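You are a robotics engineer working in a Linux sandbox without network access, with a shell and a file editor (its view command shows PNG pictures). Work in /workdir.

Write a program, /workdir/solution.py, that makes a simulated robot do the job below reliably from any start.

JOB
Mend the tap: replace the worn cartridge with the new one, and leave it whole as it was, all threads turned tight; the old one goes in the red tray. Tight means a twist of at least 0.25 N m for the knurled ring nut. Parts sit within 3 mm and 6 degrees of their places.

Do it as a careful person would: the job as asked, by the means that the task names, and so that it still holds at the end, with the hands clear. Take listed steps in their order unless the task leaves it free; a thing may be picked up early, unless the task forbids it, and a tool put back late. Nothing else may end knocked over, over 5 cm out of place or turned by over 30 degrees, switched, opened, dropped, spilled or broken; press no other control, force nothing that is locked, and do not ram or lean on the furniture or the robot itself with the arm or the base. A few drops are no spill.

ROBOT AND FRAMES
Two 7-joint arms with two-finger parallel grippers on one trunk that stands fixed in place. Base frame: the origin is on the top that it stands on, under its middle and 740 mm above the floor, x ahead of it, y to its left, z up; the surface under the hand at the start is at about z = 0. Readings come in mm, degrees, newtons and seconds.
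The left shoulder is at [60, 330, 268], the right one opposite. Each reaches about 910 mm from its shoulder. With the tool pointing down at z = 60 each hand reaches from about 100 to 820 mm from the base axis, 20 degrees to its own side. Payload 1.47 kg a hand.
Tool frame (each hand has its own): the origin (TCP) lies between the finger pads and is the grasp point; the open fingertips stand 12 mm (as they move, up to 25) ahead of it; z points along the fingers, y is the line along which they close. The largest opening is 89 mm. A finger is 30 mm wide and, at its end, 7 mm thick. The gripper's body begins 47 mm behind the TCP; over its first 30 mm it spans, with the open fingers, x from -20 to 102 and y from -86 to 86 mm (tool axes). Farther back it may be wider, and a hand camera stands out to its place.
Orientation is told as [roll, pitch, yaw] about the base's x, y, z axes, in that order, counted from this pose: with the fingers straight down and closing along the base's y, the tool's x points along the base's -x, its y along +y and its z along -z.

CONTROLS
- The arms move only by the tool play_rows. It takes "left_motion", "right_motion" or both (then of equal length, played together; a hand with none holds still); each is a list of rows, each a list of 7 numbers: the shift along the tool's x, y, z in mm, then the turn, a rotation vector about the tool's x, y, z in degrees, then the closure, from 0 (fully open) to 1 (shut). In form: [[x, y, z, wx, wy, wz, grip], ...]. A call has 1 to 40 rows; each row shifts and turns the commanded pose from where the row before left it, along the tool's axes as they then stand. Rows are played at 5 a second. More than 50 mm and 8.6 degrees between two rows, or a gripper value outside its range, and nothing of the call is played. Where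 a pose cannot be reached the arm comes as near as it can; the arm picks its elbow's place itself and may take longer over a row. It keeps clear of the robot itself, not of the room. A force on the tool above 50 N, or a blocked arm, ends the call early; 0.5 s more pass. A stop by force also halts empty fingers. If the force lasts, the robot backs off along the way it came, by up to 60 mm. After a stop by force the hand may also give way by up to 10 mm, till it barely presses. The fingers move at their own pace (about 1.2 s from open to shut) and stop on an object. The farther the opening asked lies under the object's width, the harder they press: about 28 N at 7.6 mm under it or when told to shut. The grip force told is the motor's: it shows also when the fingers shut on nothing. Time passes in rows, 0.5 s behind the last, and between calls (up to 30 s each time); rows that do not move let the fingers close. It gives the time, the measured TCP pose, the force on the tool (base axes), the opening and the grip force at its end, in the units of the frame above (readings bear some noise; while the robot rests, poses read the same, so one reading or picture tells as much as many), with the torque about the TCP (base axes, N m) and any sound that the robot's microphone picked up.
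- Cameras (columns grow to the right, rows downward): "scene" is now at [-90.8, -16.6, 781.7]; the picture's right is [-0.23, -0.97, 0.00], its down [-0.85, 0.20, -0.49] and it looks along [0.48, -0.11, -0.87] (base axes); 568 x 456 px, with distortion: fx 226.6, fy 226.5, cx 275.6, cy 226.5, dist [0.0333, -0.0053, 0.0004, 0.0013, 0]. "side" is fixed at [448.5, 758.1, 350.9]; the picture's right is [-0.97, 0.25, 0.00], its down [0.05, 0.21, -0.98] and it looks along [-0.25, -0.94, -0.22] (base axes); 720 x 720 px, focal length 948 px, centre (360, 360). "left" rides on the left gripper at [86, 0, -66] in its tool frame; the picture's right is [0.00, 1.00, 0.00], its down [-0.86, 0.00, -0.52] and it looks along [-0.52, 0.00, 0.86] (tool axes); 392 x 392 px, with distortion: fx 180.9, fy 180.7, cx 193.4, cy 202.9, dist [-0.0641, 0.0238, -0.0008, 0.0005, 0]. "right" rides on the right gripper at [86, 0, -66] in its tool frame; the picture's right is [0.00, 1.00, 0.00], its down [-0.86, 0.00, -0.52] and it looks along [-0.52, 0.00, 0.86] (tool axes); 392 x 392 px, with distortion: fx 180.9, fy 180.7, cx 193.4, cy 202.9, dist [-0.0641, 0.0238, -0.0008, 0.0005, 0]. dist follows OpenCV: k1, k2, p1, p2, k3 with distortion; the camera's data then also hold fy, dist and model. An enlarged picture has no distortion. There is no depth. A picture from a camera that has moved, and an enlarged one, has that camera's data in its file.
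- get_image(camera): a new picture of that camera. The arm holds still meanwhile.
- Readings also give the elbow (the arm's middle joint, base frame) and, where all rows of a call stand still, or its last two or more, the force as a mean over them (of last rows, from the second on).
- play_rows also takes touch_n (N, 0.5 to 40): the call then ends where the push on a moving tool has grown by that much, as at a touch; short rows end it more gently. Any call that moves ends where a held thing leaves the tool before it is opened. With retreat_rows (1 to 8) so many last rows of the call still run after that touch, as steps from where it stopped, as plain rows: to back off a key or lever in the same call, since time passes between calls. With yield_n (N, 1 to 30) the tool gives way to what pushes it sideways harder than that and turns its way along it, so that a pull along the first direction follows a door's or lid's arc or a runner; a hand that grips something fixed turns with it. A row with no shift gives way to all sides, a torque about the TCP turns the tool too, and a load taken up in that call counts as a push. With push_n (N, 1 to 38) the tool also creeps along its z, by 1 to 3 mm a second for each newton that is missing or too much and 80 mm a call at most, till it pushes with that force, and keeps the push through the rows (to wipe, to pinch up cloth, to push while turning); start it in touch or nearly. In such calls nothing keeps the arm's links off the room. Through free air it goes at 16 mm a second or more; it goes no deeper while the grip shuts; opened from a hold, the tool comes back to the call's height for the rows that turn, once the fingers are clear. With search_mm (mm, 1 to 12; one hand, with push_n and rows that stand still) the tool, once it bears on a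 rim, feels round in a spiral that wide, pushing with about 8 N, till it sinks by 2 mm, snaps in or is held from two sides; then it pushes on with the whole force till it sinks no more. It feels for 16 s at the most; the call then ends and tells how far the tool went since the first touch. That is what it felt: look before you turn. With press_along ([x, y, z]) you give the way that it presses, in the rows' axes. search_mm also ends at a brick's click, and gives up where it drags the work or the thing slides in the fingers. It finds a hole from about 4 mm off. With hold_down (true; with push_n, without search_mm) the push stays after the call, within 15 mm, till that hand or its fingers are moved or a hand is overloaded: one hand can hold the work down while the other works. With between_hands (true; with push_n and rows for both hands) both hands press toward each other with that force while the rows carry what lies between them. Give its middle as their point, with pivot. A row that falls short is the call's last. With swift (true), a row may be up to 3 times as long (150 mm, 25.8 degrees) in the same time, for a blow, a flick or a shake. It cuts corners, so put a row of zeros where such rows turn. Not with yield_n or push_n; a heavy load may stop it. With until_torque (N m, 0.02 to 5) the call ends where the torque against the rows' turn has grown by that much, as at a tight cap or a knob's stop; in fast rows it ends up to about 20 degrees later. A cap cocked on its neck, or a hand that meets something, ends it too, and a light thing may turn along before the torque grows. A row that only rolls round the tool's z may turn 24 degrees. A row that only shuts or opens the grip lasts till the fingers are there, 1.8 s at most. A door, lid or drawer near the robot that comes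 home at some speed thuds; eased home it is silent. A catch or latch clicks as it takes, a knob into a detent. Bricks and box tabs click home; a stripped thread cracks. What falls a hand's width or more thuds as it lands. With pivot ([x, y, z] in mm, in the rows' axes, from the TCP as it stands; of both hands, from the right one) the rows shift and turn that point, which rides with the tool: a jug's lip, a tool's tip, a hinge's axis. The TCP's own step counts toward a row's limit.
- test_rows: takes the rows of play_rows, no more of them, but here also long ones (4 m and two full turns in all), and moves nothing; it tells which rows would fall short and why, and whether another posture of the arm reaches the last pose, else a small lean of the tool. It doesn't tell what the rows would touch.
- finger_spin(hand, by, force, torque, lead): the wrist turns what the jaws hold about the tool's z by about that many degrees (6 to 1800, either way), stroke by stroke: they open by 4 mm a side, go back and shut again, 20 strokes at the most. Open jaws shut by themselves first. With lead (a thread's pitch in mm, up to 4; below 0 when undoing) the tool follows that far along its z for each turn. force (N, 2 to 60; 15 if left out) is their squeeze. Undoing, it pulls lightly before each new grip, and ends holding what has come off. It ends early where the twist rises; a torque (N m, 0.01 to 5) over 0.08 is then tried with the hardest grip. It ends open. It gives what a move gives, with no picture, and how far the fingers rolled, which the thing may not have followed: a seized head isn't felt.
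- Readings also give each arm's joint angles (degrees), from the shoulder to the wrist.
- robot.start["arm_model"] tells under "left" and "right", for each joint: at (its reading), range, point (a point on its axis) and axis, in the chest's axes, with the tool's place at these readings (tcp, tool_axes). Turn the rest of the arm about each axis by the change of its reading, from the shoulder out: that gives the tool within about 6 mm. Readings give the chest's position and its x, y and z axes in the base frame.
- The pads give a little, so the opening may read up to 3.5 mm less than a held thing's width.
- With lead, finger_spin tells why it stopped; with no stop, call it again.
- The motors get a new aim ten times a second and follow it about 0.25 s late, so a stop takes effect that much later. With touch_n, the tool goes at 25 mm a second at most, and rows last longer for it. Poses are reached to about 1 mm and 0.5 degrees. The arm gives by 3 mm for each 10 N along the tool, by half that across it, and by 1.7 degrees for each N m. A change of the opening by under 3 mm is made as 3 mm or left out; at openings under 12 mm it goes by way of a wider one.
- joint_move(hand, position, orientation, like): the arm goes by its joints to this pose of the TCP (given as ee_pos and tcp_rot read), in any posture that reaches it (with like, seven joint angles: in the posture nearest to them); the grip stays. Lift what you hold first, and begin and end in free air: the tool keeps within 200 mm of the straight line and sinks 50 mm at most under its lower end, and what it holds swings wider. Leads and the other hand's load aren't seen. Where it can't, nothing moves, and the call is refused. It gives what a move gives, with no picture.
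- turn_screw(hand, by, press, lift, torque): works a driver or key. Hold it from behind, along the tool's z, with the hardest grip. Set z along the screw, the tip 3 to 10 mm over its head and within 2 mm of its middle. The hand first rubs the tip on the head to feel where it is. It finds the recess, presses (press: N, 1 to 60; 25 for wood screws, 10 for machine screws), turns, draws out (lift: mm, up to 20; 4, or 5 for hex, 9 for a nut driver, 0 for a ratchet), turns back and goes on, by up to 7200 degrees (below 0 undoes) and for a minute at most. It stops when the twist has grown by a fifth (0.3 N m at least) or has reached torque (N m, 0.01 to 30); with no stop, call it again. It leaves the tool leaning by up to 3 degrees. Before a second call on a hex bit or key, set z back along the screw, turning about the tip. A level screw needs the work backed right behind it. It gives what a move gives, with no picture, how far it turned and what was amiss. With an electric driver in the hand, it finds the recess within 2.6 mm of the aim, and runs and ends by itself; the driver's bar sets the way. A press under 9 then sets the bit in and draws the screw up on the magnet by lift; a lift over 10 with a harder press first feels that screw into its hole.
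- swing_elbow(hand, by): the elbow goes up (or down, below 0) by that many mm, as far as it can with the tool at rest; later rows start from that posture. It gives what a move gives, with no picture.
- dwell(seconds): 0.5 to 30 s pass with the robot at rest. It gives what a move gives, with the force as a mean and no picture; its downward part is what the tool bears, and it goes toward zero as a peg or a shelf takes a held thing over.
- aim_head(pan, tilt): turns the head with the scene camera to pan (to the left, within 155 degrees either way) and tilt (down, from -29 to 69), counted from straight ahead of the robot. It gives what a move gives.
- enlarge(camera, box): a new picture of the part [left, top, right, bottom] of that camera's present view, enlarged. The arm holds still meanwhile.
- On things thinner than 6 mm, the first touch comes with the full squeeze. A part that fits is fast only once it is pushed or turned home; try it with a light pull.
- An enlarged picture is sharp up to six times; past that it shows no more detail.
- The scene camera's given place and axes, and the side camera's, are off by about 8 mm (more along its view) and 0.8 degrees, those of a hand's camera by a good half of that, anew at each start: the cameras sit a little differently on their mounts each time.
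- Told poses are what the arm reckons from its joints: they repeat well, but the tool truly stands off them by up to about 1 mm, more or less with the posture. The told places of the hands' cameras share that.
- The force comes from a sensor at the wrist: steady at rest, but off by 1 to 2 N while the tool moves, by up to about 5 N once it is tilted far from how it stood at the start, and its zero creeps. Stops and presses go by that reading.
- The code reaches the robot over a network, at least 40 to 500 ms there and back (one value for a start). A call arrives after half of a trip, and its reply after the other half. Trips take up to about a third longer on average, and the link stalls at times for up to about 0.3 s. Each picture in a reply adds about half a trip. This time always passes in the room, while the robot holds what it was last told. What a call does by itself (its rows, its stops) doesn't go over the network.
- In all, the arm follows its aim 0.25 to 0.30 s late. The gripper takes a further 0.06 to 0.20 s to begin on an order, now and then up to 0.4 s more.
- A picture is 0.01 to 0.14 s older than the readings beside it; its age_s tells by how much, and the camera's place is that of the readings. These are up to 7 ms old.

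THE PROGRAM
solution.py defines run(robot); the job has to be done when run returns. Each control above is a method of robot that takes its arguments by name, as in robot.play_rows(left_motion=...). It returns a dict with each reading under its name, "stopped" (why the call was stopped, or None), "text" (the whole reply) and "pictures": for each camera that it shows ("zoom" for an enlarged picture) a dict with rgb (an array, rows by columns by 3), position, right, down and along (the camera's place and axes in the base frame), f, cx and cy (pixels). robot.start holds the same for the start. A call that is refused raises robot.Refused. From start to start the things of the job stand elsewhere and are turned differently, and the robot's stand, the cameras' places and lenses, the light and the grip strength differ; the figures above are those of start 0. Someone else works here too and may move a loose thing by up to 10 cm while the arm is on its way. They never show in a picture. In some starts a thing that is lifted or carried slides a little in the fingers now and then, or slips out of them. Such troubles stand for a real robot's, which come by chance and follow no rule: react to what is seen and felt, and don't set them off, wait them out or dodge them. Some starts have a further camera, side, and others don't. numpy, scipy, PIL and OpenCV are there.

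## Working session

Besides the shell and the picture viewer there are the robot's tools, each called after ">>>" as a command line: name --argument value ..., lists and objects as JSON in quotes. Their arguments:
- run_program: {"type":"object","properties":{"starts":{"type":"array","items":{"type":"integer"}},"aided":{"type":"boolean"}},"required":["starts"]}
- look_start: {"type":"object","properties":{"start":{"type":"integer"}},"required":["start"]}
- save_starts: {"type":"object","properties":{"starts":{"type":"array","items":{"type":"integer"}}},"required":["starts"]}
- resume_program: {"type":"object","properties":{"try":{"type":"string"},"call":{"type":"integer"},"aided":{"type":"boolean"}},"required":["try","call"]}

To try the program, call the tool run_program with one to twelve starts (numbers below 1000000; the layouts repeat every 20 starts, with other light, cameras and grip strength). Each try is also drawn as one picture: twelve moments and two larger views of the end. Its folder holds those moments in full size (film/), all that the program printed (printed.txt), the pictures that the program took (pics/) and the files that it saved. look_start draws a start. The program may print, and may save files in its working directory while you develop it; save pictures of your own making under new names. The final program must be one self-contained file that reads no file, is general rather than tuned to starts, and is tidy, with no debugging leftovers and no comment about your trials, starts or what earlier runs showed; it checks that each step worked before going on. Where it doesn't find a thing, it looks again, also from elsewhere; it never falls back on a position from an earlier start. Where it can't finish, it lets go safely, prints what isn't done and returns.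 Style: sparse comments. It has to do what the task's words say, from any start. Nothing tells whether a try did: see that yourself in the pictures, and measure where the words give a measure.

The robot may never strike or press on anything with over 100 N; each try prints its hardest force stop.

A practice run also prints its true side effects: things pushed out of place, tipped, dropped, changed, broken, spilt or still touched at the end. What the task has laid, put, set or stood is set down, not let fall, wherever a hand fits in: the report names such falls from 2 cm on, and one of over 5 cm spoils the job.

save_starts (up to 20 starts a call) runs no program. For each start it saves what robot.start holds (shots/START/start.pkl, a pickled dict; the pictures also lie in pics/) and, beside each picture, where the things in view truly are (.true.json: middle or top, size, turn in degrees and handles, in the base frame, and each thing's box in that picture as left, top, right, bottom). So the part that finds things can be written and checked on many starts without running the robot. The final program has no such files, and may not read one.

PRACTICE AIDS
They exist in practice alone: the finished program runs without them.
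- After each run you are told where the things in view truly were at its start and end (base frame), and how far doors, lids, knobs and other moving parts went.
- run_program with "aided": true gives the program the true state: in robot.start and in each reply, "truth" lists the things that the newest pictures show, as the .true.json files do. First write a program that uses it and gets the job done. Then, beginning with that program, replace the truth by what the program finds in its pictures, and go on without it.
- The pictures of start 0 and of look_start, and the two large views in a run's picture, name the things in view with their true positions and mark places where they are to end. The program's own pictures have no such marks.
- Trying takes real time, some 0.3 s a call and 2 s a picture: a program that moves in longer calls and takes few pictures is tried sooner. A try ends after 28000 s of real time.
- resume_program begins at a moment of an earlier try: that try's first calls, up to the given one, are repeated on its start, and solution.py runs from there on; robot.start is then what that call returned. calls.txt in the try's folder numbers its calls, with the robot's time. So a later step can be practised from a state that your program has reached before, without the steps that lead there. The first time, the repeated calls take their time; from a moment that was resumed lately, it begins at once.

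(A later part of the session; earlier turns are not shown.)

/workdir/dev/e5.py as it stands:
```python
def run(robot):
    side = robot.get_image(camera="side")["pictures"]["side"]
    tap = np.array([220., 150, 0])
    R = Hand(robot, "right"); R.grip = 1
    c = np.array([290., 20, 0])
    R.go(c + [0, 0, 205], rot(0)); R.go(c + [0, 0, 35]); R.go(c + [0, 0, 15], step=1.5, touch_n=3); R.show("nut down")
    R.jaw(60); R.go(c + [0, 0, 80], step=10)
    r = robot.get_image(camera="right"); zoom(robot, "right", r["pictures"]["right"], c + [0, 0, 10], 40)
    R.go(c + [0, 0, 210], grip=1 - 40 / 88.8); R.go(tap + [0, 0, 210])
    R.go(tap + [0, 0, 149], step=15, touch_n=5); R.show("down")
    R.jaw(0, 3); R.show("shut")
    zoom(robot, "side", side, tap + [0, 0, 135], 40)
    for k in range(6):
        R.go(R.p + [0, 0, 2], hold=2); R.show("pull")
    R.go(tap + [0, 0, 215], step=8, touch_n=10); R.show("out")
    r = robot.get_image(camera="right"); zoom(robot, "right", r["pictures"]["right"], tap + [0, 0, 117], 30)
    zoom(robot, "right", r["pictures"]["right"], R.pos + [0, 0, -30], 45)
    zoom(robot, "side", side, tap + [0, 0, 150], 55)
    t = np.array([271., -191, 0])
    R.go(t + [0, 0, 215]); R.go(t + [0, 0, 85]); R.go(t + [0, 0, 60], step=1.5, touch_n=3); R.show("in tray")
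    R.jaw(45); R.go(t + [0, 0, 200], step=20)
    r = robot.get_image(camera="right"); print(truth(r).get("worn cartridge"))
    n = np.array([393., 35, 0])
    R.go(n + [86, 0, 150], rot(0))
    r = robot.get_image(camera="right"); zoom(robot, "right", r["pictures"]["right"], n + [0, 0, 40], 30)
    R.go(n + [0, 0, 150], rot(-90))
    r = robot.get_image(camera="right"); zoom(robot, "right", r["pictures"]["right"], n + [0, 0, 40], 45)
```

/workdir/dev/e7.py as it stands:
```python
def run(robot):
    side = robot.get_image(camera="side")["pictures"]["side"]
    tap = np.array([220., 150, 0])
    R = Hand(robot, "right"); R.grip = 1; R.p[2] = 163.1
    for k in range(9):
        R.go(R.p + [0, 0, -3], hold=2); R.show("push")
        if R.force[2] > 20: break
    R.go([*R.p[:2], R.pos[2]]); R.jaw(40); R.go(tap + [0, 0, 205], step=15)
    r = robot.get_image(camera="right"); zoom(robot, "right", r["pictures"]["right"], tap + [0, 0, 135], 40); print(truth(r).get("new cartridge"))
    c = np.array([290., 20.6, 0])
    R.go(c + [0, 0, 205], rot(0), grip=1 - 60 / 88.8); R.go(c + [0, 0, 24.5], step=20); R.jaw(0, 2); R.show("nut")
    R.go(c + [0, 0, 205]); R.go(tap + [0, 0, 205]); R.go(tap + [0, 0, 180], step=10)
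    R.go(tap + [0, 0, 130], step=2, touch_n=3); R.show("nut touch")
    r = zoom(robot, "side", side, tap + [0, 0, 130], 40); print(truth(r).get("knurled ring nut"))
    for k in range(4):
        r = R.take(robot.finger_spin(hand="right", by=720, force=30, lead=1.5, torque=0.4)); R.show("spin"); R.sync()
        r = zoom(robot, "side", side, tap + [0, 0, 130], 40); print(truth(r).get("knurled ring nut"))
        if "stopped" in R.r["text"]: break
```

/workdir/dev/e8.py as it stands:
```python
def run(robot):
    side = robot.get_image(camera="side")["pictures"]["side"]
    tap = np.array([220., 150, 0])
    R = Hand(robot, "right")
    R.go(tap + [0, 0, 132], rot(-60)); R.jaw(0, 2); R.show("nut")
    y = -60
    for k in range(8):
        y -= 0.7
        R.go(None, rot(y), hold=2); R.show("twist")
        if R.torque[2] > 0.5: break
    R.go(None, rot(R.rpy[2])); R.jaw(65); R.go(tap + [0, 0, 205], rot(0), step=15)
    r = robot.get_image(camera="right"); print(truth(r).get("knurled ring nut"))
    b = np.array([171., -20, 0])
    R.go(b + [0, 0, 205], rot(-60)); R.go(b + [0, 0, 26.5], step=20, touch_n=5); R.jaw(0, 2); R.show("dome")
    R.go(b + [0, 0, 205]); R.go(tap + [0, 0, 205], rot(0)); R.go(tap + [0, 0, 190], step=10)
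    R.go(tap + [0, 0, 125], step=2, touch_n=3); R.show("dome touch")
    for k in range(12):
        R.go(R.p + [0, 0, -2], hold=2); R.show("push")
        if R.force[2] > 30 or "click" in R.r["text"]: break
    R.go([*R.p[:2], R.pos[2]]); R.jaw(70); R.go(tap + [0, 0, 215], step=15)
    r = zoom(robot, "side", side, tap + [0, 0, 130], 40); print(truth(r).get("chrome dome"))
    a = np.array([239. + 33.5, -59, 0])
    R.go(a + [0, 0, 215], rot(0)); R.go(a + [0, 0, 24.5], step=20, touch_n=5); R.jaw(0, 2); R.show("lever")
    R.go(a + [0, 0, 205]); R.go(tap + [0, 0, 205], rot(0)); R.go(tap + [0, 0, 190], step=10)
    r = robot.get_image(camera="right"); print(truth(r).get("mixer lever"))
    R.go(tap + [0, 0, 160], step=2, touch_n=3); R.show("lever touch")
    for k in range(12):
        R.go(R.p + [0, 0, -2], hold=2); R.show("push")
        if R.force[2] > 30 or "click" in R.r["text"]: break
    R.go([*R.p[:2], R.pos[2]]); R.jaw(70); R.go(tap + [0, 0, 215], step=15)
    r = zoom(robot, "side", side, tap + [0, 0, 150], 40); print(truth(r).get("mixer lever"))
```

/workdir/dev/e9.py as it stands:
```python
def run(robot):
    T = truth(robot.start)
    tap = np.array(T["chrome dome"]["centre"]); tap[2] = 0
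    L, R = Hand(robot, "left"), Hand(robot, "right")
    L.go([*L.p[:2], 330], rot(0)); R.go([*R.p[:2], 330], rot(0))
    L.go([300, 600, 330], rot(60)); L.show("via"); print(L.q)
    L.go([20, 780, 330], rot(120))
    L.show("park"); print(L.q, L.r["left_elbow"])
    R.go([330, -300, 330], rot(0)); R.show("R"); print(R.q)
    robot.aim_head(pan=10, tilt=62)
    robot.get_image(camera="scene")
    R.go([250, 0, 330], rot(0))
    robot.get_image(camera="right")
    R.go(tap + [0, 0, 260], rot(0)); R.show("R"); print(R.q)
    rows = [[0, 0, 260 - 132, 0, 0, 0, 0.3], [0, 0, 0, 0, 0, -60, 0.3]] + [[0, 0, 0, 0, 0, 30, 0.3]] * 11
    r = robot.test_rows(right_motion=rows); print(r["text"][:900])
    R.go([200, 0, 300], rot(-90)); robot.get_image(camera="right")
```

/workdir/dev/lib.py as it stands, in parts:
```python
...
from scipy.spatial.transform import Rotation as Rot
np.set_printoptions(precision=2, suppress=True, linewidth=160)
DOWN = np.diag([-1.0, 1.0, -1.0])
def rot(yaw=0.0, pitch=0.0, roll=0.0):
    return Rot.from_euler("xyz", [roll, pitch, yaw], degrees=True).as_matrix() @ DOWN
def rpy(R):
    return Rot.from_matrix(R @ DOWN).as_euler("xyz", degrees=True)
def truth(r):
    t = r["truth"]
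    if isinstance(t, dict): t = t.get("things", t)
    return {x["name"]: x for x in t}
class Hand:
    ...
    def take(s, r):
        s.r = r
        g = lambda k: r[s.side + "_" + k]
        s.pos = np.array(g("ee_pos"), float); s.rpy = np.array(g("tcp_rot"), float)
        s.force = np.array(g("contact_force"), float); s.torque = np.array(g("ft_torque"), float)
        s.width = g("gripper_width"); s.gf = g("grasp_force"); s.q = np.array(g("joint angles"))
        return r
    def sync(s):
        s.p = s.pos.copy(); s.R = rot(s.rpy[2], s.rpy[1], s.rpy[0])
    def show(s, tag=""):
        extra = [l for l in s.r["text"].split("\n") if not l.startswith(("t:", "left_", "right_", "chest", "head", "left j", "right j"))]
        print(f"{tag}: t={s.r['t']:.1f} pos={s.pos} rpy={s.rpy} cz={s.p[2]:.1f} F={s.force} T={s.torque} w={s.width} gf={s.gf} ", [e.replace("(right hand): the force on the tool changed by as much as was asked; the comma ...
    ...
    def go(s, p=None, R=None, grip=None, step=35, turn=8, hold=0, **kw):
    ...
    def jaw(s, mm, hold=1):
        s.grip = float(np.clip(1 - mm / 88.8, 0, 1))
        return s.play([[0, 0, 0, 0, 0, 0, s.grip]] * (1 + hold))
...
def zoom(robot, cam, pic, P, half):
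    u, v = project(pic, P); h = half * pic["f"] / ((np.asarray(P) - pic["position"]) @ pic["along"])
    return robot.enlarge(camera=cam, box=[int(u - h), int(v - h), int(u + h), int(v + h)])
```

View /tmp/a.png

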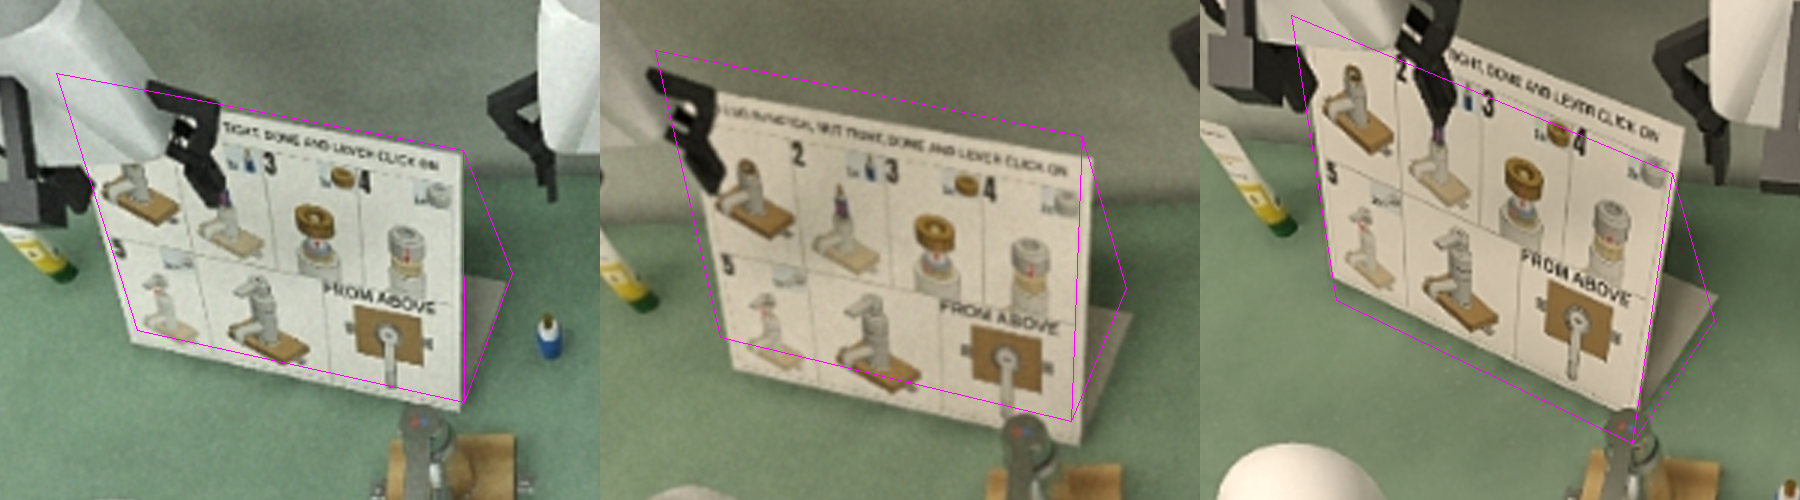

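```bash
cd /workdir; cat > dev/world.py <<'E'

def unit(deg):
    return np.array([math.cos(math.radians(deg)), math.sin(math.radians(deg))])
def wrap(deg):
    return (deg + 180) % 360 - 180
def block(xs, ys, hs):
    return np.array([(x, y, -h) for x in xs for y in ys for h in hs], float)
def hull(opening):
    w = opening / 2
    parts = [block([-20, 0, 20], [-45, -22, 0, 22, 45], [47]), block([-38, 0, 38], [-50, -25, 0, 25, 50], [77, 120, 160]),
             block([70, 87, 104], [-20, 0, 20], [47, 75, 100]), block([50], [-12, 12], [90, 130]), block([-50, 0, 50], [-50, 0, 50], [200, 250])]
    for s in (-1, 1):
        parts += [block([-15, 0, 15], [s * w, s * (w + 12)], [-24, -10, 5]), block([-14, 14], [s * w, s * (w + 24)], [22]),
                  block([-14, 14], [s * (w + 21), s * (w + 42)], [42, 60, 77])]
    return np.vstack(parts)
class World:
    def __init__(s):
        s.solids = {"robot": [("post", (60, 330), 66, 340), ("post", (60, -330), 66, 340), ("post", (0, 0), 54, 45),
                              ("box", (0, 0), 0, (80, 28), 110), ("box", (-40, 0), 0, (55, 25), 800)]}
    def gap(s, P, skip=()):
        best = np.full(P.shape[:-1], 1e3)
        for name, solids in s.solids.items():
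            if name in skip: continue
            for kind, c, *rest in solids:
                d = P[..., :2] - c
                if kind == "post":
                    flat = np.linalg.norm(d, axis=-1) - rest[0]
                else:
                    a, b = d @ unit(rest[0]), d @ unit(rest[0] + 90)
                    ea, eb = np.abs(a) - rest[1][0], np.abs(b) - rest[1][1]
                    flat = np.hypot(np.maximum(ea, 0), np.maximum(eb, 0)) + np.minimum(np.maximum(ea, eb), 0)
                up = P[..., 2] - rest[-1]
                g = np.hypot(np.maximum(flat, 0), np.maximum(up, 0)) + np.minimum(np.maximum(flat, up), 0)
                if kind == "sheet":
                    g = np.maximum(g, P[..., 2] * 0.451 - (a + rest[1][0]) * 0.892)
                best = np.minimum(best, g)
        return best
    def room(s, p, R, pts, skip=()):
        return float(s.gap(np.asarray(p) + pts @ R.T, skip).min())
E
cat > dev/a1.py <<'E'

def az(p): return math.degrees(math.atan2(p[1] - 330, p[0] - 60))
def run(robot):
    T = truth(robot.start)
    tap = np.array(T["chrome dome"]["centre"]); tap[2] = 0
    L, R = Hand(robot, "left"), Hand(robot, "right")
    W = World(); up = lambda z: np.array([0, 0, z], float)
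    R.go([R.p[0], R.p[1], 330]); R.go([470, min(R.p[1], -60), 330], rot(-15)); R.go([470, max(tap[1] - 510, -420), 330], rot(-40), grip=1); R.show("R park"); print(R.q, R.r["right_elbow"])
    L.go([L.p[0], L.p[1], 330]); L.go([360, 200, 330], rot(0)); L.show("L"); print(L.q)
    if L.q[6] > 0:
        for y in (-120, -240, 0): L.go(None, rot(y))
    L.take(robot.swing_elbow(hand="left", by=150)); L.show("swing"); print(L.q, L.r["left_elbow"])
    st = {"yaw": 0.0}
    def look(tag, P=None, half=45):
        r = robot.get_image(camera="left"); T.update(truth(r)); pic = r["pictures"]["left"]
        rec = {"tag": tag, "pic": pic, "pos": L.pos, "rpy": L.rpy, "w": L.width}
        if P is not None:
            z = zoom(robot, "left", pic, P, half); rec["zoom"] = z["pictures"]["zoom"]; T.update(truth(z))
        rec["T"] = dict(T); log.append(rec)
    log = []
    def turn_to(p, yaw, **kw):
        p0, y0 = L.p.copy(), st["yaw"]; n = int(abs(yaw - y0) // 150) + 1
        for k in range(1, n + 1):
            r = L.go(p0 + (np.asarray(p) - p0) * k / n, rot(y0 + (yaw - y0) * k / n), **kw)
            if r["stopped"] or "reach" in r["text"] or "leant" in r["text"]: L.show("!!travel")
        st["yaw"] = yaw
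    def travel(p, yaw, load=0, skip=(), **kw):
        pts = hull(max(L.width, 88.8 * (1 - kw.get("grip", L.grip))))
        if load: pts = np.vstack([pts, block([-25, 25], [-25, 25], [-load])])
        for z in np.arange(max(L.p[2], p[2]), 341, 15):
            if all(W.room([*(L.p[:2] + (np.asarray(p[:2]) - L.p[:2]) * t), z], rot(st["yaw"] + (yaw - st["yaw"]) * t), pts, skip) > 15 for t in np.linspace(0, 1, 15)): break
        if z > L.p[2] + 1: L.go([*L.p[:2], z])
        turn_to([*p[:2], z], yaw, **kw)
        if z > p[2] + 1: L.go(p)
        if np.linalg.norm(L.pos - p) > 2.5: L.show("!!short")
    def yaws(p, opts=None):
        mid = 168 + az(p)
        return [y for y in (opts if opts is not None else range(-90, 330, 10)) if abs(y - mid) < 168]
    def axis(name):
        t = T[name]; c = np.array(t["centre"][:2]); off = {"mixer lever": 33.5, "new cartridge": 1.5, "worn cartridge": 1.5}.get(name, 0)
        return np.array([*(c - off * unit(t["yaw"] - 90)), 0])
    def rel(name):
        t = T[name]; a = axis(name); a[2] = t["foot_top_z"][0]
        return f"{name}: in hand {L.R.T @ (a - L.pos)} yaw {wrap(t['yaw'] + 90 - L.rpy[2]):.0f} tilt {t['tilt']}"
    def settap(top): W.solids["tap"] = [("box", tap[:2], 0, (57, 86), 16), ("post", tap[:2], 26, top), ("box", tap[:2] - [65, 0], 0, (60, 12), 171 if top > 165 else 82)]
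    settap(171)
    l = T["leaflet"]; W.solids["leaflet"] = [("sheet", np.array(l["centre"][:2]), l["yaw"] + 90, (97, 210), 266)]
    turn_to([230, 100, 330], 0); look("survey1"); robot.aim_head(pan=10, tilt=62)
    turn_to([300, -60, 330], 0); look("survey2")
    def settray(): t = T["red tray"]; W.solids["tray"] = [("box", np.array(t["centre"][:2]), t["yaw"], (65, 50), 25), ("post", np.array(t["centre"][:2]), 30, 84)]
    settray()
    W.solids["new cartridge"] = [("post", axis("new cartridge")[:2], 17, 78)]
    for yaw, dz in ((0, 225), (90, 225), (180, 225), (270, 225), (135, 270)):
        if yaw in yaws(tap, [yaw]):
            travel(tap + up(dz), yaw); look("cal", tap + up(171), 25)
    def bear(sign, most, far, name):
        z0, f0 = L.pos[2], zero.copy(); peak = 0
        for k in range(30):
            f = L.force - f0
            L.go(L.p + [0.1 * f[0], 0.1 * f[1], sign * 1.8], hold=2)
            f = L.force - f0; peak = max(peak, abs(f[2]))
            if "heard" in L.r["text"] or abs(f[2]) > most or abs(L.pos[2] - z0) > far: break
        L.show(f"{name} k={k} peak={peak:.1f} moved={L.pos[2] - z0:.1f}")
        return "heard" in L.r["text"]
    def relax(): L.go(L.pos.copy())
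    def spot(name, opening, z, opts):
        pts = hull(opening); best = None
        foot = block([-22, 22], [-22, 22], [-z]) if name != "mixer lever" else block([-21, 21, 55, 88], [-18, 18], [-z])
        for x in range(130, int(tap[0]) + 300, 20):
            for y in range(int(tap[1]) - 400, int(tap[1]) + 300, 20):
                p = np.array([x, y, z], float)
                if np.hypot(x - 60, y - 330) < 200: continue
                for yw in yaws(p, opts):
                    g = min(W.room(p, rot(yw), pts), W.room(p, rot(yw), foot) - 15)
                    c = np.linalg.norm(p - tap) + 10 * max(0, 35 - g) + 0.2 * abs(yw)
                    if best is None or c < best[0]: best = (c, p, yw, g)
        print(name, "spot", best[1:]); return best[1] * [1, 1, 0], best[2]
    def lost(name):
        if L.r["stopped"] or L.width < 15: L.show("!!LOST " + name)
    def put(name, p, yaw, z, opening, r, h):
        look("held " + name, L.pos + up(-10), 45); print(rel(name))
        travel(p + up(z + 14), yaw, load=z); look("held " + name, L.pos + up(-10), 45); print(rel(name), L.width)
        L.go(p + up(z - 10), step=1.5, touch_n=3); print("  down at", L.pos[2], "expected", z)
        L.jaw(opening); L.go(p + up(z + 60), step=20); look("put " + name, p + up(h / 2), 50); print("  ", T[name])
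        W.solids[name] = [("post", p[:2], r, h)] + ([("box", p[:2] + 50 * unit(yaw + 180), yaw, (40, 11), 27)] if name == "mixer lever" else [])
    def fetch(name, z, opening, want, opts=None):
        W.solids.pop(name); p = axis(name)
        for k in range(3):
            if name == "mixer lever": y0 = T[name]["yaw"] + 90; opts = [y0 - 360, y0 - 180, y0, y0 + 180, y0 + 360]
            yw = max(yaws(p, opts), key=lambda y: min(W.room(p + up(z), rot(y), hull(opening)), 25) - 0.02 * abs(wrap(y - want)))
            print(name, "yaw", yw, "room", round(W.room(p + up(z), rot(yw), hull(opening))))
            travel(p + up(z + 60), yw, grip=1 - opening / 88.8); look("fetch " + name, p + up(20), 55)
            q = axis(name)
            if np.linalg.norm(q - p) < 2.5: break
            print("!!MOVED", name, p, q); p = q
        L.go(q + up(z), step=15, touch_n=6)
        if L.r["stopped"]: L.show("!!touch")
        look("at " + name); 
        if np.linalg.norm(axis(name) - q) > 2.5: print("!!MOVED late", name, q, axis(name))
        L.jaw(0, 2); look("gripped " + name, L.pos + up(-10), 45); print(rel(name), L.width, L.gf)
        L.go(q + up(z + 30)); lost(name)
    try:
        for name, z, opening, top, r, h, zt in (("mixer lever", 167, 62, 160, 21, 27, 23), ("chrome dome", 131, 70, 160, 26, 33, 26)):
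            travel(tap + up(215), 0, grip=1 - opening / 88.8); look("before " + name, tap + up(z), 45)
            L.go(tap + up(z), step=15, touch_n=6); zero = L.force.copy(); L.jaw(0, 2); L.show("grip " + name); look("seated " + name, L.pos + up(-10), 45)
            bear(1, 40, 8, "pull " + name)
            L.go(tap + up(z + (30 if z > 150 else 65)), step=10); lost(name); settap(top)
            p, yw = spot(name, opening, zt, [0, 30, 60, 90, 135, 180])
            put(name, p, yw, zt, opening, r, h)
        name = "knurled ring nut"
        travel(tap + up(200), 90, grip=1 - 62 / 88.8); look("before nut", tap + up(125), 45); L.go(tap + up(132), step=15, touch_n=6)
        for k in range(5):
            L.take(robot.finger_spin(hand="left", by=-1440, force=60, lead=-1.5, torque=1.0)); L.show("undo"); L.sync()
            if L.width < 50: break
        st["yaw"] = 168 + az(tap) + wrap(L.rpy[2] - 168 - az(tap)); L.grip = 1; print(L.q, st)
        L.go(tap + up(192), step=10); lost(name)
        p, yw = spot(name, 64, 24, [0, 30, 60, 90, 135, 180]); put(name, p, yw, 24, 64, 22, 18)
        name = "worn cartridge"
        travel(tap + up(200), 0, grip=1 - 40 / 88.8); look("before old", tap + up(130), 45); L.go(tap + up(149), step=15, touch_n=6); zero = L.force.copy(); L.jaw(0, 2); look("seated old", L.pos + up(-25), 50)
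        bear(1, 40, 8, "pull old"); L.go(tap + up(200), step=6); lost(name); settap(118)
        t = T["red tray"]; p = np.array([*t["centre"][:2], 0]); W.solids["tray"].pop()
        yw = max(yaws(p), key=lambda y: min(W.room(p + up(71), rot(y), hull(40)), 25) - 0.02 * abs(y))
        travel(p + up(120), yw, load=67); look("tray"); q = np.array([*T["red tray"]["centre"][:2], 0])
        if np.linalg.norm(q - p) > 2.5: print("!!MOVED tray", p, q)
        W.solids["tray"] = []; put(name, q, yw, 71, 40, 17, 82); settray()
        name = "new cartridge"
        p = axis(name); yw = 0
        if p[0] > 140: travel(p + [86, 0, 150 if W.room(p + [86, 0, 150], rot(0), hull(40)) > 20 else 300], 0); look("over new", p + up(40), 30)
        fetch(name, 67, 40, T[name]["yaw"] + 90)
        rel_lug = wrap(T[name]["yaw"] + 90 - st["yaw"]); yw = min([-rel_lug, 360 - rel_lug], key=lambda y: abs(y - 168 - az(tap)))
        travel(tap + up(200), yw, load=67); look("held new", L.pos + up(-25), 50); print(rel(name), L.width)
        zero = L.force.copy(); L.go(tap + up(165), step=3, touch_n=4); L.show("touch new")
        bear(-1, 22, 60, "push new"); relax(); L.jaw(40); settap(160)
        travel(tap + up(200), 0); look("new in", tap + up(130), 45); print(T[name])
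        name = "knurled ring nut"
        fetch(name, 24, 64, 0); travel(tap + up(190), 90, load=24); look("held nut", L.pos + up(-10), 45); print(rel(name), L.width)
        L.go(tap + up(128), step=3, touch_n=3); L.show("touch nut")
        for k in range(5):
            L.take(robot.finger_spin(hand="left", by=1440, force=30, lead=1.5, torque=0.4)); L.show("do up"); L.sync()
            if "stopped" in L.r["text"]: break
        st["yaw"] = 168 + az(tap) + wrap(L.rpy[2] - 168 - az(tap)); L.grip = 1 - L.width / 88.8
        L.go(tap + up(200)); look("nut on", tap + up(125), 45); print(T[name])
        for name, z, zt, opening, tip in (("chrome dome", 131, 26, 70, 26), ("mixer lever", 167, 23, 62, 12)):
            fetch(name, zt, opening, 0)
            yw = 0 if name == "chrome dome" else -wrap(T[name]["yaw"] + 90 - st["yaw"]) % 360
            if yw > 300: yw -= 360
            travel(tap + up(z + (65 if z < 150 else 30)), yw, load=zt); look("held " + name, L.pos + up(-10), 45); print(rel(name), L.width)
            zero = L.force.copy(); L.go(tap + up(z - 5), step=3, touch_n=3); L.show("touch " + name)
            ok = bear(-1, 14, 6, "push " + name); relax(); L.jaw(opening)
            top = 138 if z < 150 else 171
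            L.go(tap + up(top + 36)); L.jaw(tip); zero = L.force.copy(); L.go(tap + up(top + 15), step=2, touch_n=3); L.show("tips")
            bear(-1, 40 if not ok else 10, 6, "press " + name); L.go(tap + up(215)); L.jaw(opening); look("on " + name, tap + up(top), 45); print(T[name])
        L.go(tap + up(300))
    finally:
        pickle.dump(log, open("log.pkl", "wb"))
E
./mk dev/world.py dev/a1.py
```

```text
(no output)
```

>>> run_program --starts '[2]' --aided true

```text
start 2: the program ran to its end; ended at 580 s after 282 calls; force stops 0; side effects: none; picture: runs/013_start2/film.png
truly, at the start (base frame, mm): new cartridge middle [202.0, -14.0, 39.0], turned 87.0 degrees; chrome dome middle [170.0, 200.0, 122.0], turned -90.0 degrees; mixer lever middle [136.0, 200.0, 158.0], turned -90.0 degrees; scrap top [173.0, -155.0, 4.0], turned -76.0 degrees; leaflet middle [413.0, 230.0, 133.0], turned -89.0 degrees
truly, at the end (base frame, mm): new cartridge middle [168.0, 200.0, 121.0], turned -96.0 degrees; chrome dome middle [170.0, 200.0, 122.0], turned -31.0 degrees; mixer lever middle [136.0, 200.0, 158.0], turned -90.0 degrees; worn cartridge middle [172.0, -156.0, 43.0], turned -90.0 degrees; scrap top [173.0, -155.0, 4.0], turned -76.0 degrees; leaflet middle [413.0, 230.0, 133.0], turned -89.0 degrees
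chrome dome: in hand [-1.08  0.07 25.8 ] yaw 60 tilt 0 50.4 27.6
chrome dome: in hand [-0.3 -0.7 26.3] yaw 60 tilt 0 50.4
touch chrome dome: t=502.0 pos=[169.5 200.  132.2] rpy=[0.1 0.1 0. ] cz=132.2 F=[-0.2  0.6  0.7] T=[0.02 0.03 0.  ] w=50.4 gf=27.2  ["stopped in row 24 (left hand): the force on the tool changed by as much as was asked; the commanded pose now lies on the row's line, as far along as the tool got"]
push chrome dome k=3 peak=16.4 moved=-0.2: t=506.9 pos=[169.6 200.  132. ] rpy=[-0.1  0.1  0.2] cz=125.0 F=[-3.9  3.3 16.3] T=[0.11 0.08 0.  ] w=50.4 gf=27.6  
tips: t=515.2 pos=[171.2 199.5 164.2] rpy=[0.1 0.1 0. ] cz=164.2 F=[ 0.2 -0.3  0.7] T=[ 0.08  0.03 -0.01] w=25.9 gf=0.0  ["stopped in row 7 (left hand): the force on the tool changed by as much as was asked; the commanded pose now lies on the row's line, as far along as the tool got"]
press chrome dome k=7 peak=25.2 moved=-1.7: t=527.1 pos=[171.3 200.6 162.5] rpy=[0.  0.  0.1] cz=162.5 F=[0.2 0.4 1.1] T=[-0.01  0.03 -0.02] w=26.4 gf=0.0  ['heard: snap', 'stopped in row 3 (left hand): the held thing left the tool; the commanded pose is now the measured one']
{'name': 'chrome dome', 'centre': [170.0, 200.0, 122.0], 'size': [51.0, 51.0, 33.0], 'yaw': -31.0, 'tilt': 0, 'foot_top_z': [105.0, 138.0]}
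mixer lever yaw 60.0 room 36
mixer lever: in hand [ 1.24 -0.65 24.  ] yaw 1 tilt 0 41.5 27.6
mixer lever: in hand [ 0.89 -0.9  24.5 ] yaw -0 tilt 0 41.5
touch mixer lever: t=552.7 pos=[170.8 200.6 169.6] rpy=[-0.1  0.  -0.9] cz=169.6 F=[ 0.8 -0.1  0.5] T=[0.08 0.08 0.  ] w=41.5 gf=27.7  ["stopped in row 11 (left hand): the force on the tool changed by as much as was asked; the commanded pose now lies on the row's line, as far along as the tool got"]
push mixer lever k=3 peak=15.3 moved=-0.2: t=557.6 pos=[171.3 200.3 169.4] rpy=[-0.4  0.  -0.8] cz=162.4 F=[-1.8  1.7 14.4] T=[0.14 0.11 0.  ] w=41.5 gf=27.4  
tips: t=565.0 pos=[169.8 199.3 197.8] rpy=[-0.1  0.  -0.8] cz=197.8 F=[ 0.4 -0.1  0.2] T=[0.07 0.02 0.01] w=12.5 gf=0.2  ["stopped in row 7 (left hand): the force on the tool changed by as much as was asked; the commanded pose now lies on the row's line, as far along as the tool got"]
press mixer lever k=8 peak=30.0 moved=-1.5: t=576.0 pos=[169.5 200.  196.3] rpy=[-0.6 -0.1 -0.7] cz=181.6 F=[-2.8  2.9 29.6] T=[0.31 0.21 0.  ] w=12.7 gf=1.0  ['heard: snap']
{'name': 'mixer lever', 'centre': [136.0, 200.0, 158.0], 'size': [42.0, 109.0, 27.0], 'yaw': -90.0, 'tilt': 0, 'foot_top_z': [144.0, 171.0]}
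```

```bash
cd /workdir; d=$(ls -d runs/* | tail -1); ls $d; sed -e "s/'name': //; s/'size': [^]]*\], //" $d/printed.txt | cut -c1-250 | head -60
```

```text
calls.txt
film
film.png
log.pkl
pics
printed.txt
solution.py
R park: t=4.6 pos=[ 469.7 -310.3  330.1] rpy=[  0.   -0.1 -40.1] cz=330.0 F=[ 0.1 -0.2  0.2] T=[0.02 0.01 0.  ] w=0.0 gf=23.6  
[  20.9  -14.1  -15.8  114.3   -4.    79.2 -133.6] [43.9, -351.0, 565.0]
L: t=7.2 pos=[360.2 198.7 330. ] rpy=[0.2 0.  0.1] cz=330.0 F=[0.  0.3 0.1] T=[-0.06  0.    0.  ] w=88.8 gf=0.2  
[-51.3 -54.   45.8 124.6  35.7  97.5 165.3]
swing: t=19.2 pos=[360.1 199.6 329.9] rpy=[-0.1  0.1 -0.1] cz=330.0 F=[-0.1  0.1  0.2] T=[-0.01 -0.02  0.  ] w=88.8 gf=0.1  ['left hand out of reach, approached as far as the arm can: row 1']
[  34.6  -29.9   -8.5  127.6   -4.1   82.1 -152.3] [-19.0, 393.9, 548.1]
grip mixer lever: t=53.5 pos=[170.1 200.2 166.9] rpy=[0.1 0.3 0. ] cz=167.0 F=[-0.1  1.8  0. ] T=[-0.58 -0.03  0.2 ] w=41.5 gf=27.5  
pull mixer lever k=1 peak=3.0 moved=3.8: t=56.2 pos=[169.9 200.4 170.7] rpy=[0.  0.3 0. ] cz=170.6 F=[ 0.   0.2 -1.4] T=[-0.03 -0.01  0.01] w=41.5 gf=27.7  ['heard: pop']
mixer lever spot (array([230., 440.,  23.]), 60, 37.41314416724394)
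mixer lever: in hand [ 0.7 -0.2 23.3] yaw 0 tilt 0
mixer lever: in hand [-0.32 -0.33 24.  ] yaw 0 tilt 0 41.5
  down at 23.9 expected 23
   {'mixer lever', 'centre': [215.0, 412.0, 14.0], 'yaw': -30.0, 'tilt': 0, 'foot_top_z': [0.0, 27.0]}
grip chrome dome: t=82.8 pos=[169.6 200.2 131.8] rpy=[0.2 0.  0.1] cz=131.0 F=[0.2 0.4 0. ] T=[-0.04  0.04  0.  ] w=50.4 gf=27.0  
pull chrome dome k=2 peak=4.1 moved=4.8: t=86.8 pos=[170.6 199.8 136.6] rpy=[-0.1  0.   0. ] cz=136.4 F=[ 0.2  0.3 -0.4] T=[-0.04  0.03  0.  ] w=50.4 gf=27.3  ['heard: pop']
chrome dome spot (array([330., -60.,  26.]), 90, 40.51306944511609)
chrome dome: in hand [ 0.1 -0.2 28.1] yaw 0 tilt 0
chrome dome: in hand [-0.8  1.1 28.8] yaw -0 tilt 0 50.4
  down at 27.8 expected 26
   {'chrome dome', 'centre': [331.0, -60.0, 17.0], 'yaw': 0.0, 'tilt': 0, 'foot_top_z': [0.0, 33.0]}
undo: t=185.3 pos=[170.  200.4 136.4] rpy=[ -1.    0.2 -99.3] cz=132.0 F=[-0.1  0.2  0.1] T=[-0.02 -0.03  0.  ] w=65.3 gf=0.1  ['fingers rolled: -890.0', 'strokes: 6']
undo: t=235.3 pos=[170.5 200.5 142.8] rpy=[ -1.3  -0.2 -98.6] cz=136.4 F=[ 0.1 -0.1 -0.8] T=[ 0.01 -0.01  0.  ] w=43.7 gf=27.9  ['fingers rolled: -540.0', 'strokes: 4', 'stopped: it has come off its thread and is still held']
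[ 14.6 -77.3  34.1 174.3  34.   83.2  99.1] {'yaw': np.float64(261.4)}
knurled ring nut spot (array([150.,  60.,  24.]), 90, 13.753106073836605)
knurled ring nut: in hand [-0.62  0.6  26.3 ] yaw 90 tilt 2
knurled ring nut: in hand [ 0.5  0.4 25.7] yaw 90 tilt 1 43.7
  down at 25.7 expected 24
   {'knurled ring nut', 'centre': [150.0, 59.0, 9.0], 'yaw': 90.0, 'tilt': 0, 'foot_top_z': [0.0, 18.0]}
pull old k=6 peak=9.8 moved=10.0: t=271.1 pos=[169.2 200.2 158.4] rpy=[ 0.1  0.1 -0.2] cz=161.6 F=[ 0.1  0.3 -9.6] T=[-0.03 -0.02  0.  ] w=22.1 gf=28.0  
worn cartridge: in hand [ 0.7 -0.4 66.2] yaw 0 tilt 0
worn cartridge: in hand [-0.2  0.7 67.8] yaw 0 tilt 0 22.1
  down at 70.3 expected 71
   {'worn cartridge', 'centre': [172.0, -156.0, 43.0], 'yaw': -90.0, 'tilt': 0, 'foot_top_z': [4.0, 82.0]}
new cartridge yaw 180 room 39
new cartridge: in hand [ 1.1   0.12 66.8 ] yaw -3 tilt 0 22.1 28.0
new cartridge: in hand [ 1.24 -0.57 66.9 ] yaw -8 tilt 1 21.6
touch new: t=313.6 pos=[169.2 200.6 182.9] rpy=[-0.3  0.   2.8] cz=182.9 F=[ 0.1  0.  -0.3] T=[0.01 0.01 0.01] w=21.6 gf=27.6  ["stopped in row 8 (left hand): the force on the tool changed by as much as was asked; the commanded pose now lies on the r
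push new k=24 peak=24.9 moved=-34.4: t=344.1 pos=[171.5 200.3 148.5] rpy=[-0.5  0.   3. ] cz=137.9 F=[-5.2  4.3 24.2] T=[0.19 0.11 0.  ] w=21.6 gf=28.2  
{'new cartridge', 'centre': [168.0, 200.0, 121.0], 'yaw': -95.0, 'tilt': 0, 'foot_top_z': [82.0, 160.0]}
knurled ring nut yaw 90 room 17
knurled ring nut: in hand [ 0.7  0.2 24.1] yaw 90 tilt 0 43.7 27.3
knurled ring nut: in hand [ 1.   0.4 24. ] yaw 90 tilt 0 43.7
touch nut: t=368.2 pos=[170.  200.9 136.5] rpy=[-0.1 -0.3 90.3] cz=136.5 F=[-0.1 -0.3  0.3] T=[ 0.07 -0.08  0.01] w=43.7 gf=27.4  ["stopped in row 20 (left hand): the force on the tool changed by as much as was asked; the commanded pose now lies on t
do up: t=440.0 pos=[170.3 200.  131.2] rpy=[  0.1  -0.1 -81.8] cz=136.5 F=[ 0.3 -0.1  0.1] T=[0.02 0.02 0.01] w=65.3 gf=0.0  ['fingers rolled: 891.0', 'strokes: 7']
do up: t=478.1 pos=[170.2 200.7 130.5] rpy=[ 0.  -0.1 79.8] cz=131.2 F=[ 0.5 -0.3  0.1] T=[ 0.05  0.03 -0.01] w=65.3 gf=0.1  ['fingers rolled: 182.0', 'strokes: 4', 'stopped: the twist at the wrist rose to the torque asked for']
{'knurled ring nut', 'centre': [170.0, 200.0, 117.0], 'yaw': 80.0, 'tilt': 0, 'foot_top_z': [108.0, 126.0]}
chrome dome yaw 30 room 27
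chrome dome: in hand [-1.08  0.07 25.8 ] yaw 60 tilt 0 50.4 27.6
chrome dome: in hand [-0.3 -0.7 26.3] yaw 60 tilt 0 50.4
touch chrome dome: t=502.0 pos=[169.5 200.  132.2] rpy=[0.1 0.1 0. ] cz=132.2 F=[-0.2  0.6  0.7] T=[0.02 0.03 0.  ] w=50.4 gf=27.2  ["stopped in row 24 (left hand): the force on the tool changed by as much as was asked; the commanded pose now lies on
push chrome dome k=3 peak=16.4 moved=-0.2: t=506.9 pos=[169.6 200.  132. ] rpy=[-0.1  0.1  0.2] cz=125.0 F=[-3.9  3.3 16.3] T=[0.11 0.08 0.  ] w=50.4 gf=27.6  
tips: t=515.2 pos=[171.2 199.5 164.2] rpy=[0.1 0.1 0. ] cz=164.2 F=[ 0.2 -0.3  0.7] T=[ 0.08  0.03 -0.01] w=25.9 gf=0.0  ["stopped in row 7 (left hand): the force on the tool changed by as much as was asked; the commanded pose now lies on the row's l
press chrome dome k=7 peak=25.2 moved=-1.7: t=527.1 pos=[171.3 200.6 162.5] rpy=[0.  0.  0.1] cz=162.5 F=[0.2 0.4 1.1] T=[-0.01  0.03 -0.02] w=26.4 gf=0.0  ['heard: snap', 'stopped in row 3 (left hand): the held thing left the tool; the commanded pos
{'chrome dome', 'centre': [170.0, 200.0, 122.0], 'yaw': -31.0, 'tilt': 0, 'foot_top_z': [105.0, 138.0]}
mixer lever yaw 60.0 room 36
mixer lever: in hand [ 1.24 -0.65 24.  ] yaw 1 tilt 0 41.5 27.6
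mixer lever: in hand [ 0.89 -0.9  24.5 ] yaw -0 tilt 0 41.5
touch mixer lever: t=552.7 pos=[170.8 200.6 169.6] rpy=[-0.1  0.  -0.9] cz=169.6 F=[ 0.8 -0.1  0.5] T=[0.08 0.08 0.  ] w=41.5 gf=27.7  ["stopped in row 11 (left hand): the force on the tool changed by as much as was asked; the commanded pose now lies
push mixer lever k=3 peak=15.3 moved=-0.2: t=557.6 pos=[171.3 200.3 169.4] rpy=[-0.4  0.  -0.8] cz=162.4 F=[-1.8  1.7 14.4] T=[0.14 0.11 0.  ] w=41.5 gf=27.4  
tips: t=565.0 pos=[169.8 199.3 197.8] rpy=[-0.1  0.  -0.8] cz=197.8 F=[ 0.4 -0.1  0.2] T=[0.07 0.02 0.01] w=12.5 gf=0.2  ["stopped in row 7 (left hand): the force on the tool changed by as much as was asked; the commanded pose now lies on the row's l
```

```bash
cd /workdir; python3 - <<'E'
s=open('dev/lib.py').read()
s=s.replace('''np.set_printoptions(''','''import builtins, re
def print(*a):
    t = " ".join(map(str, a))
    t = re.sub(r"\\((left|right) hand\\): the force on the tool changed[^\\"']*row's line, as far along as the tool got", "TOUCH", t)
    t = re.sub(r"'name': |'size': \\[[^]]*\\], ", "", t)
    open("log.txt", "a").write(t + "\\n")
np.set_printoptions(''')
open('dev/lib.py','w').write(s)
s=open('dev/a1.py').read()
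s=s.replace('''    finally:
''','''    except Exception as e:
        import traceback; print("!!EXC", traceback.format_exc()[-600:])
    finally:
''')
open('dev/a1.py','w').write(s)
E
./mk dev/world.py dev/a1.py
```

```text
(no output)
```

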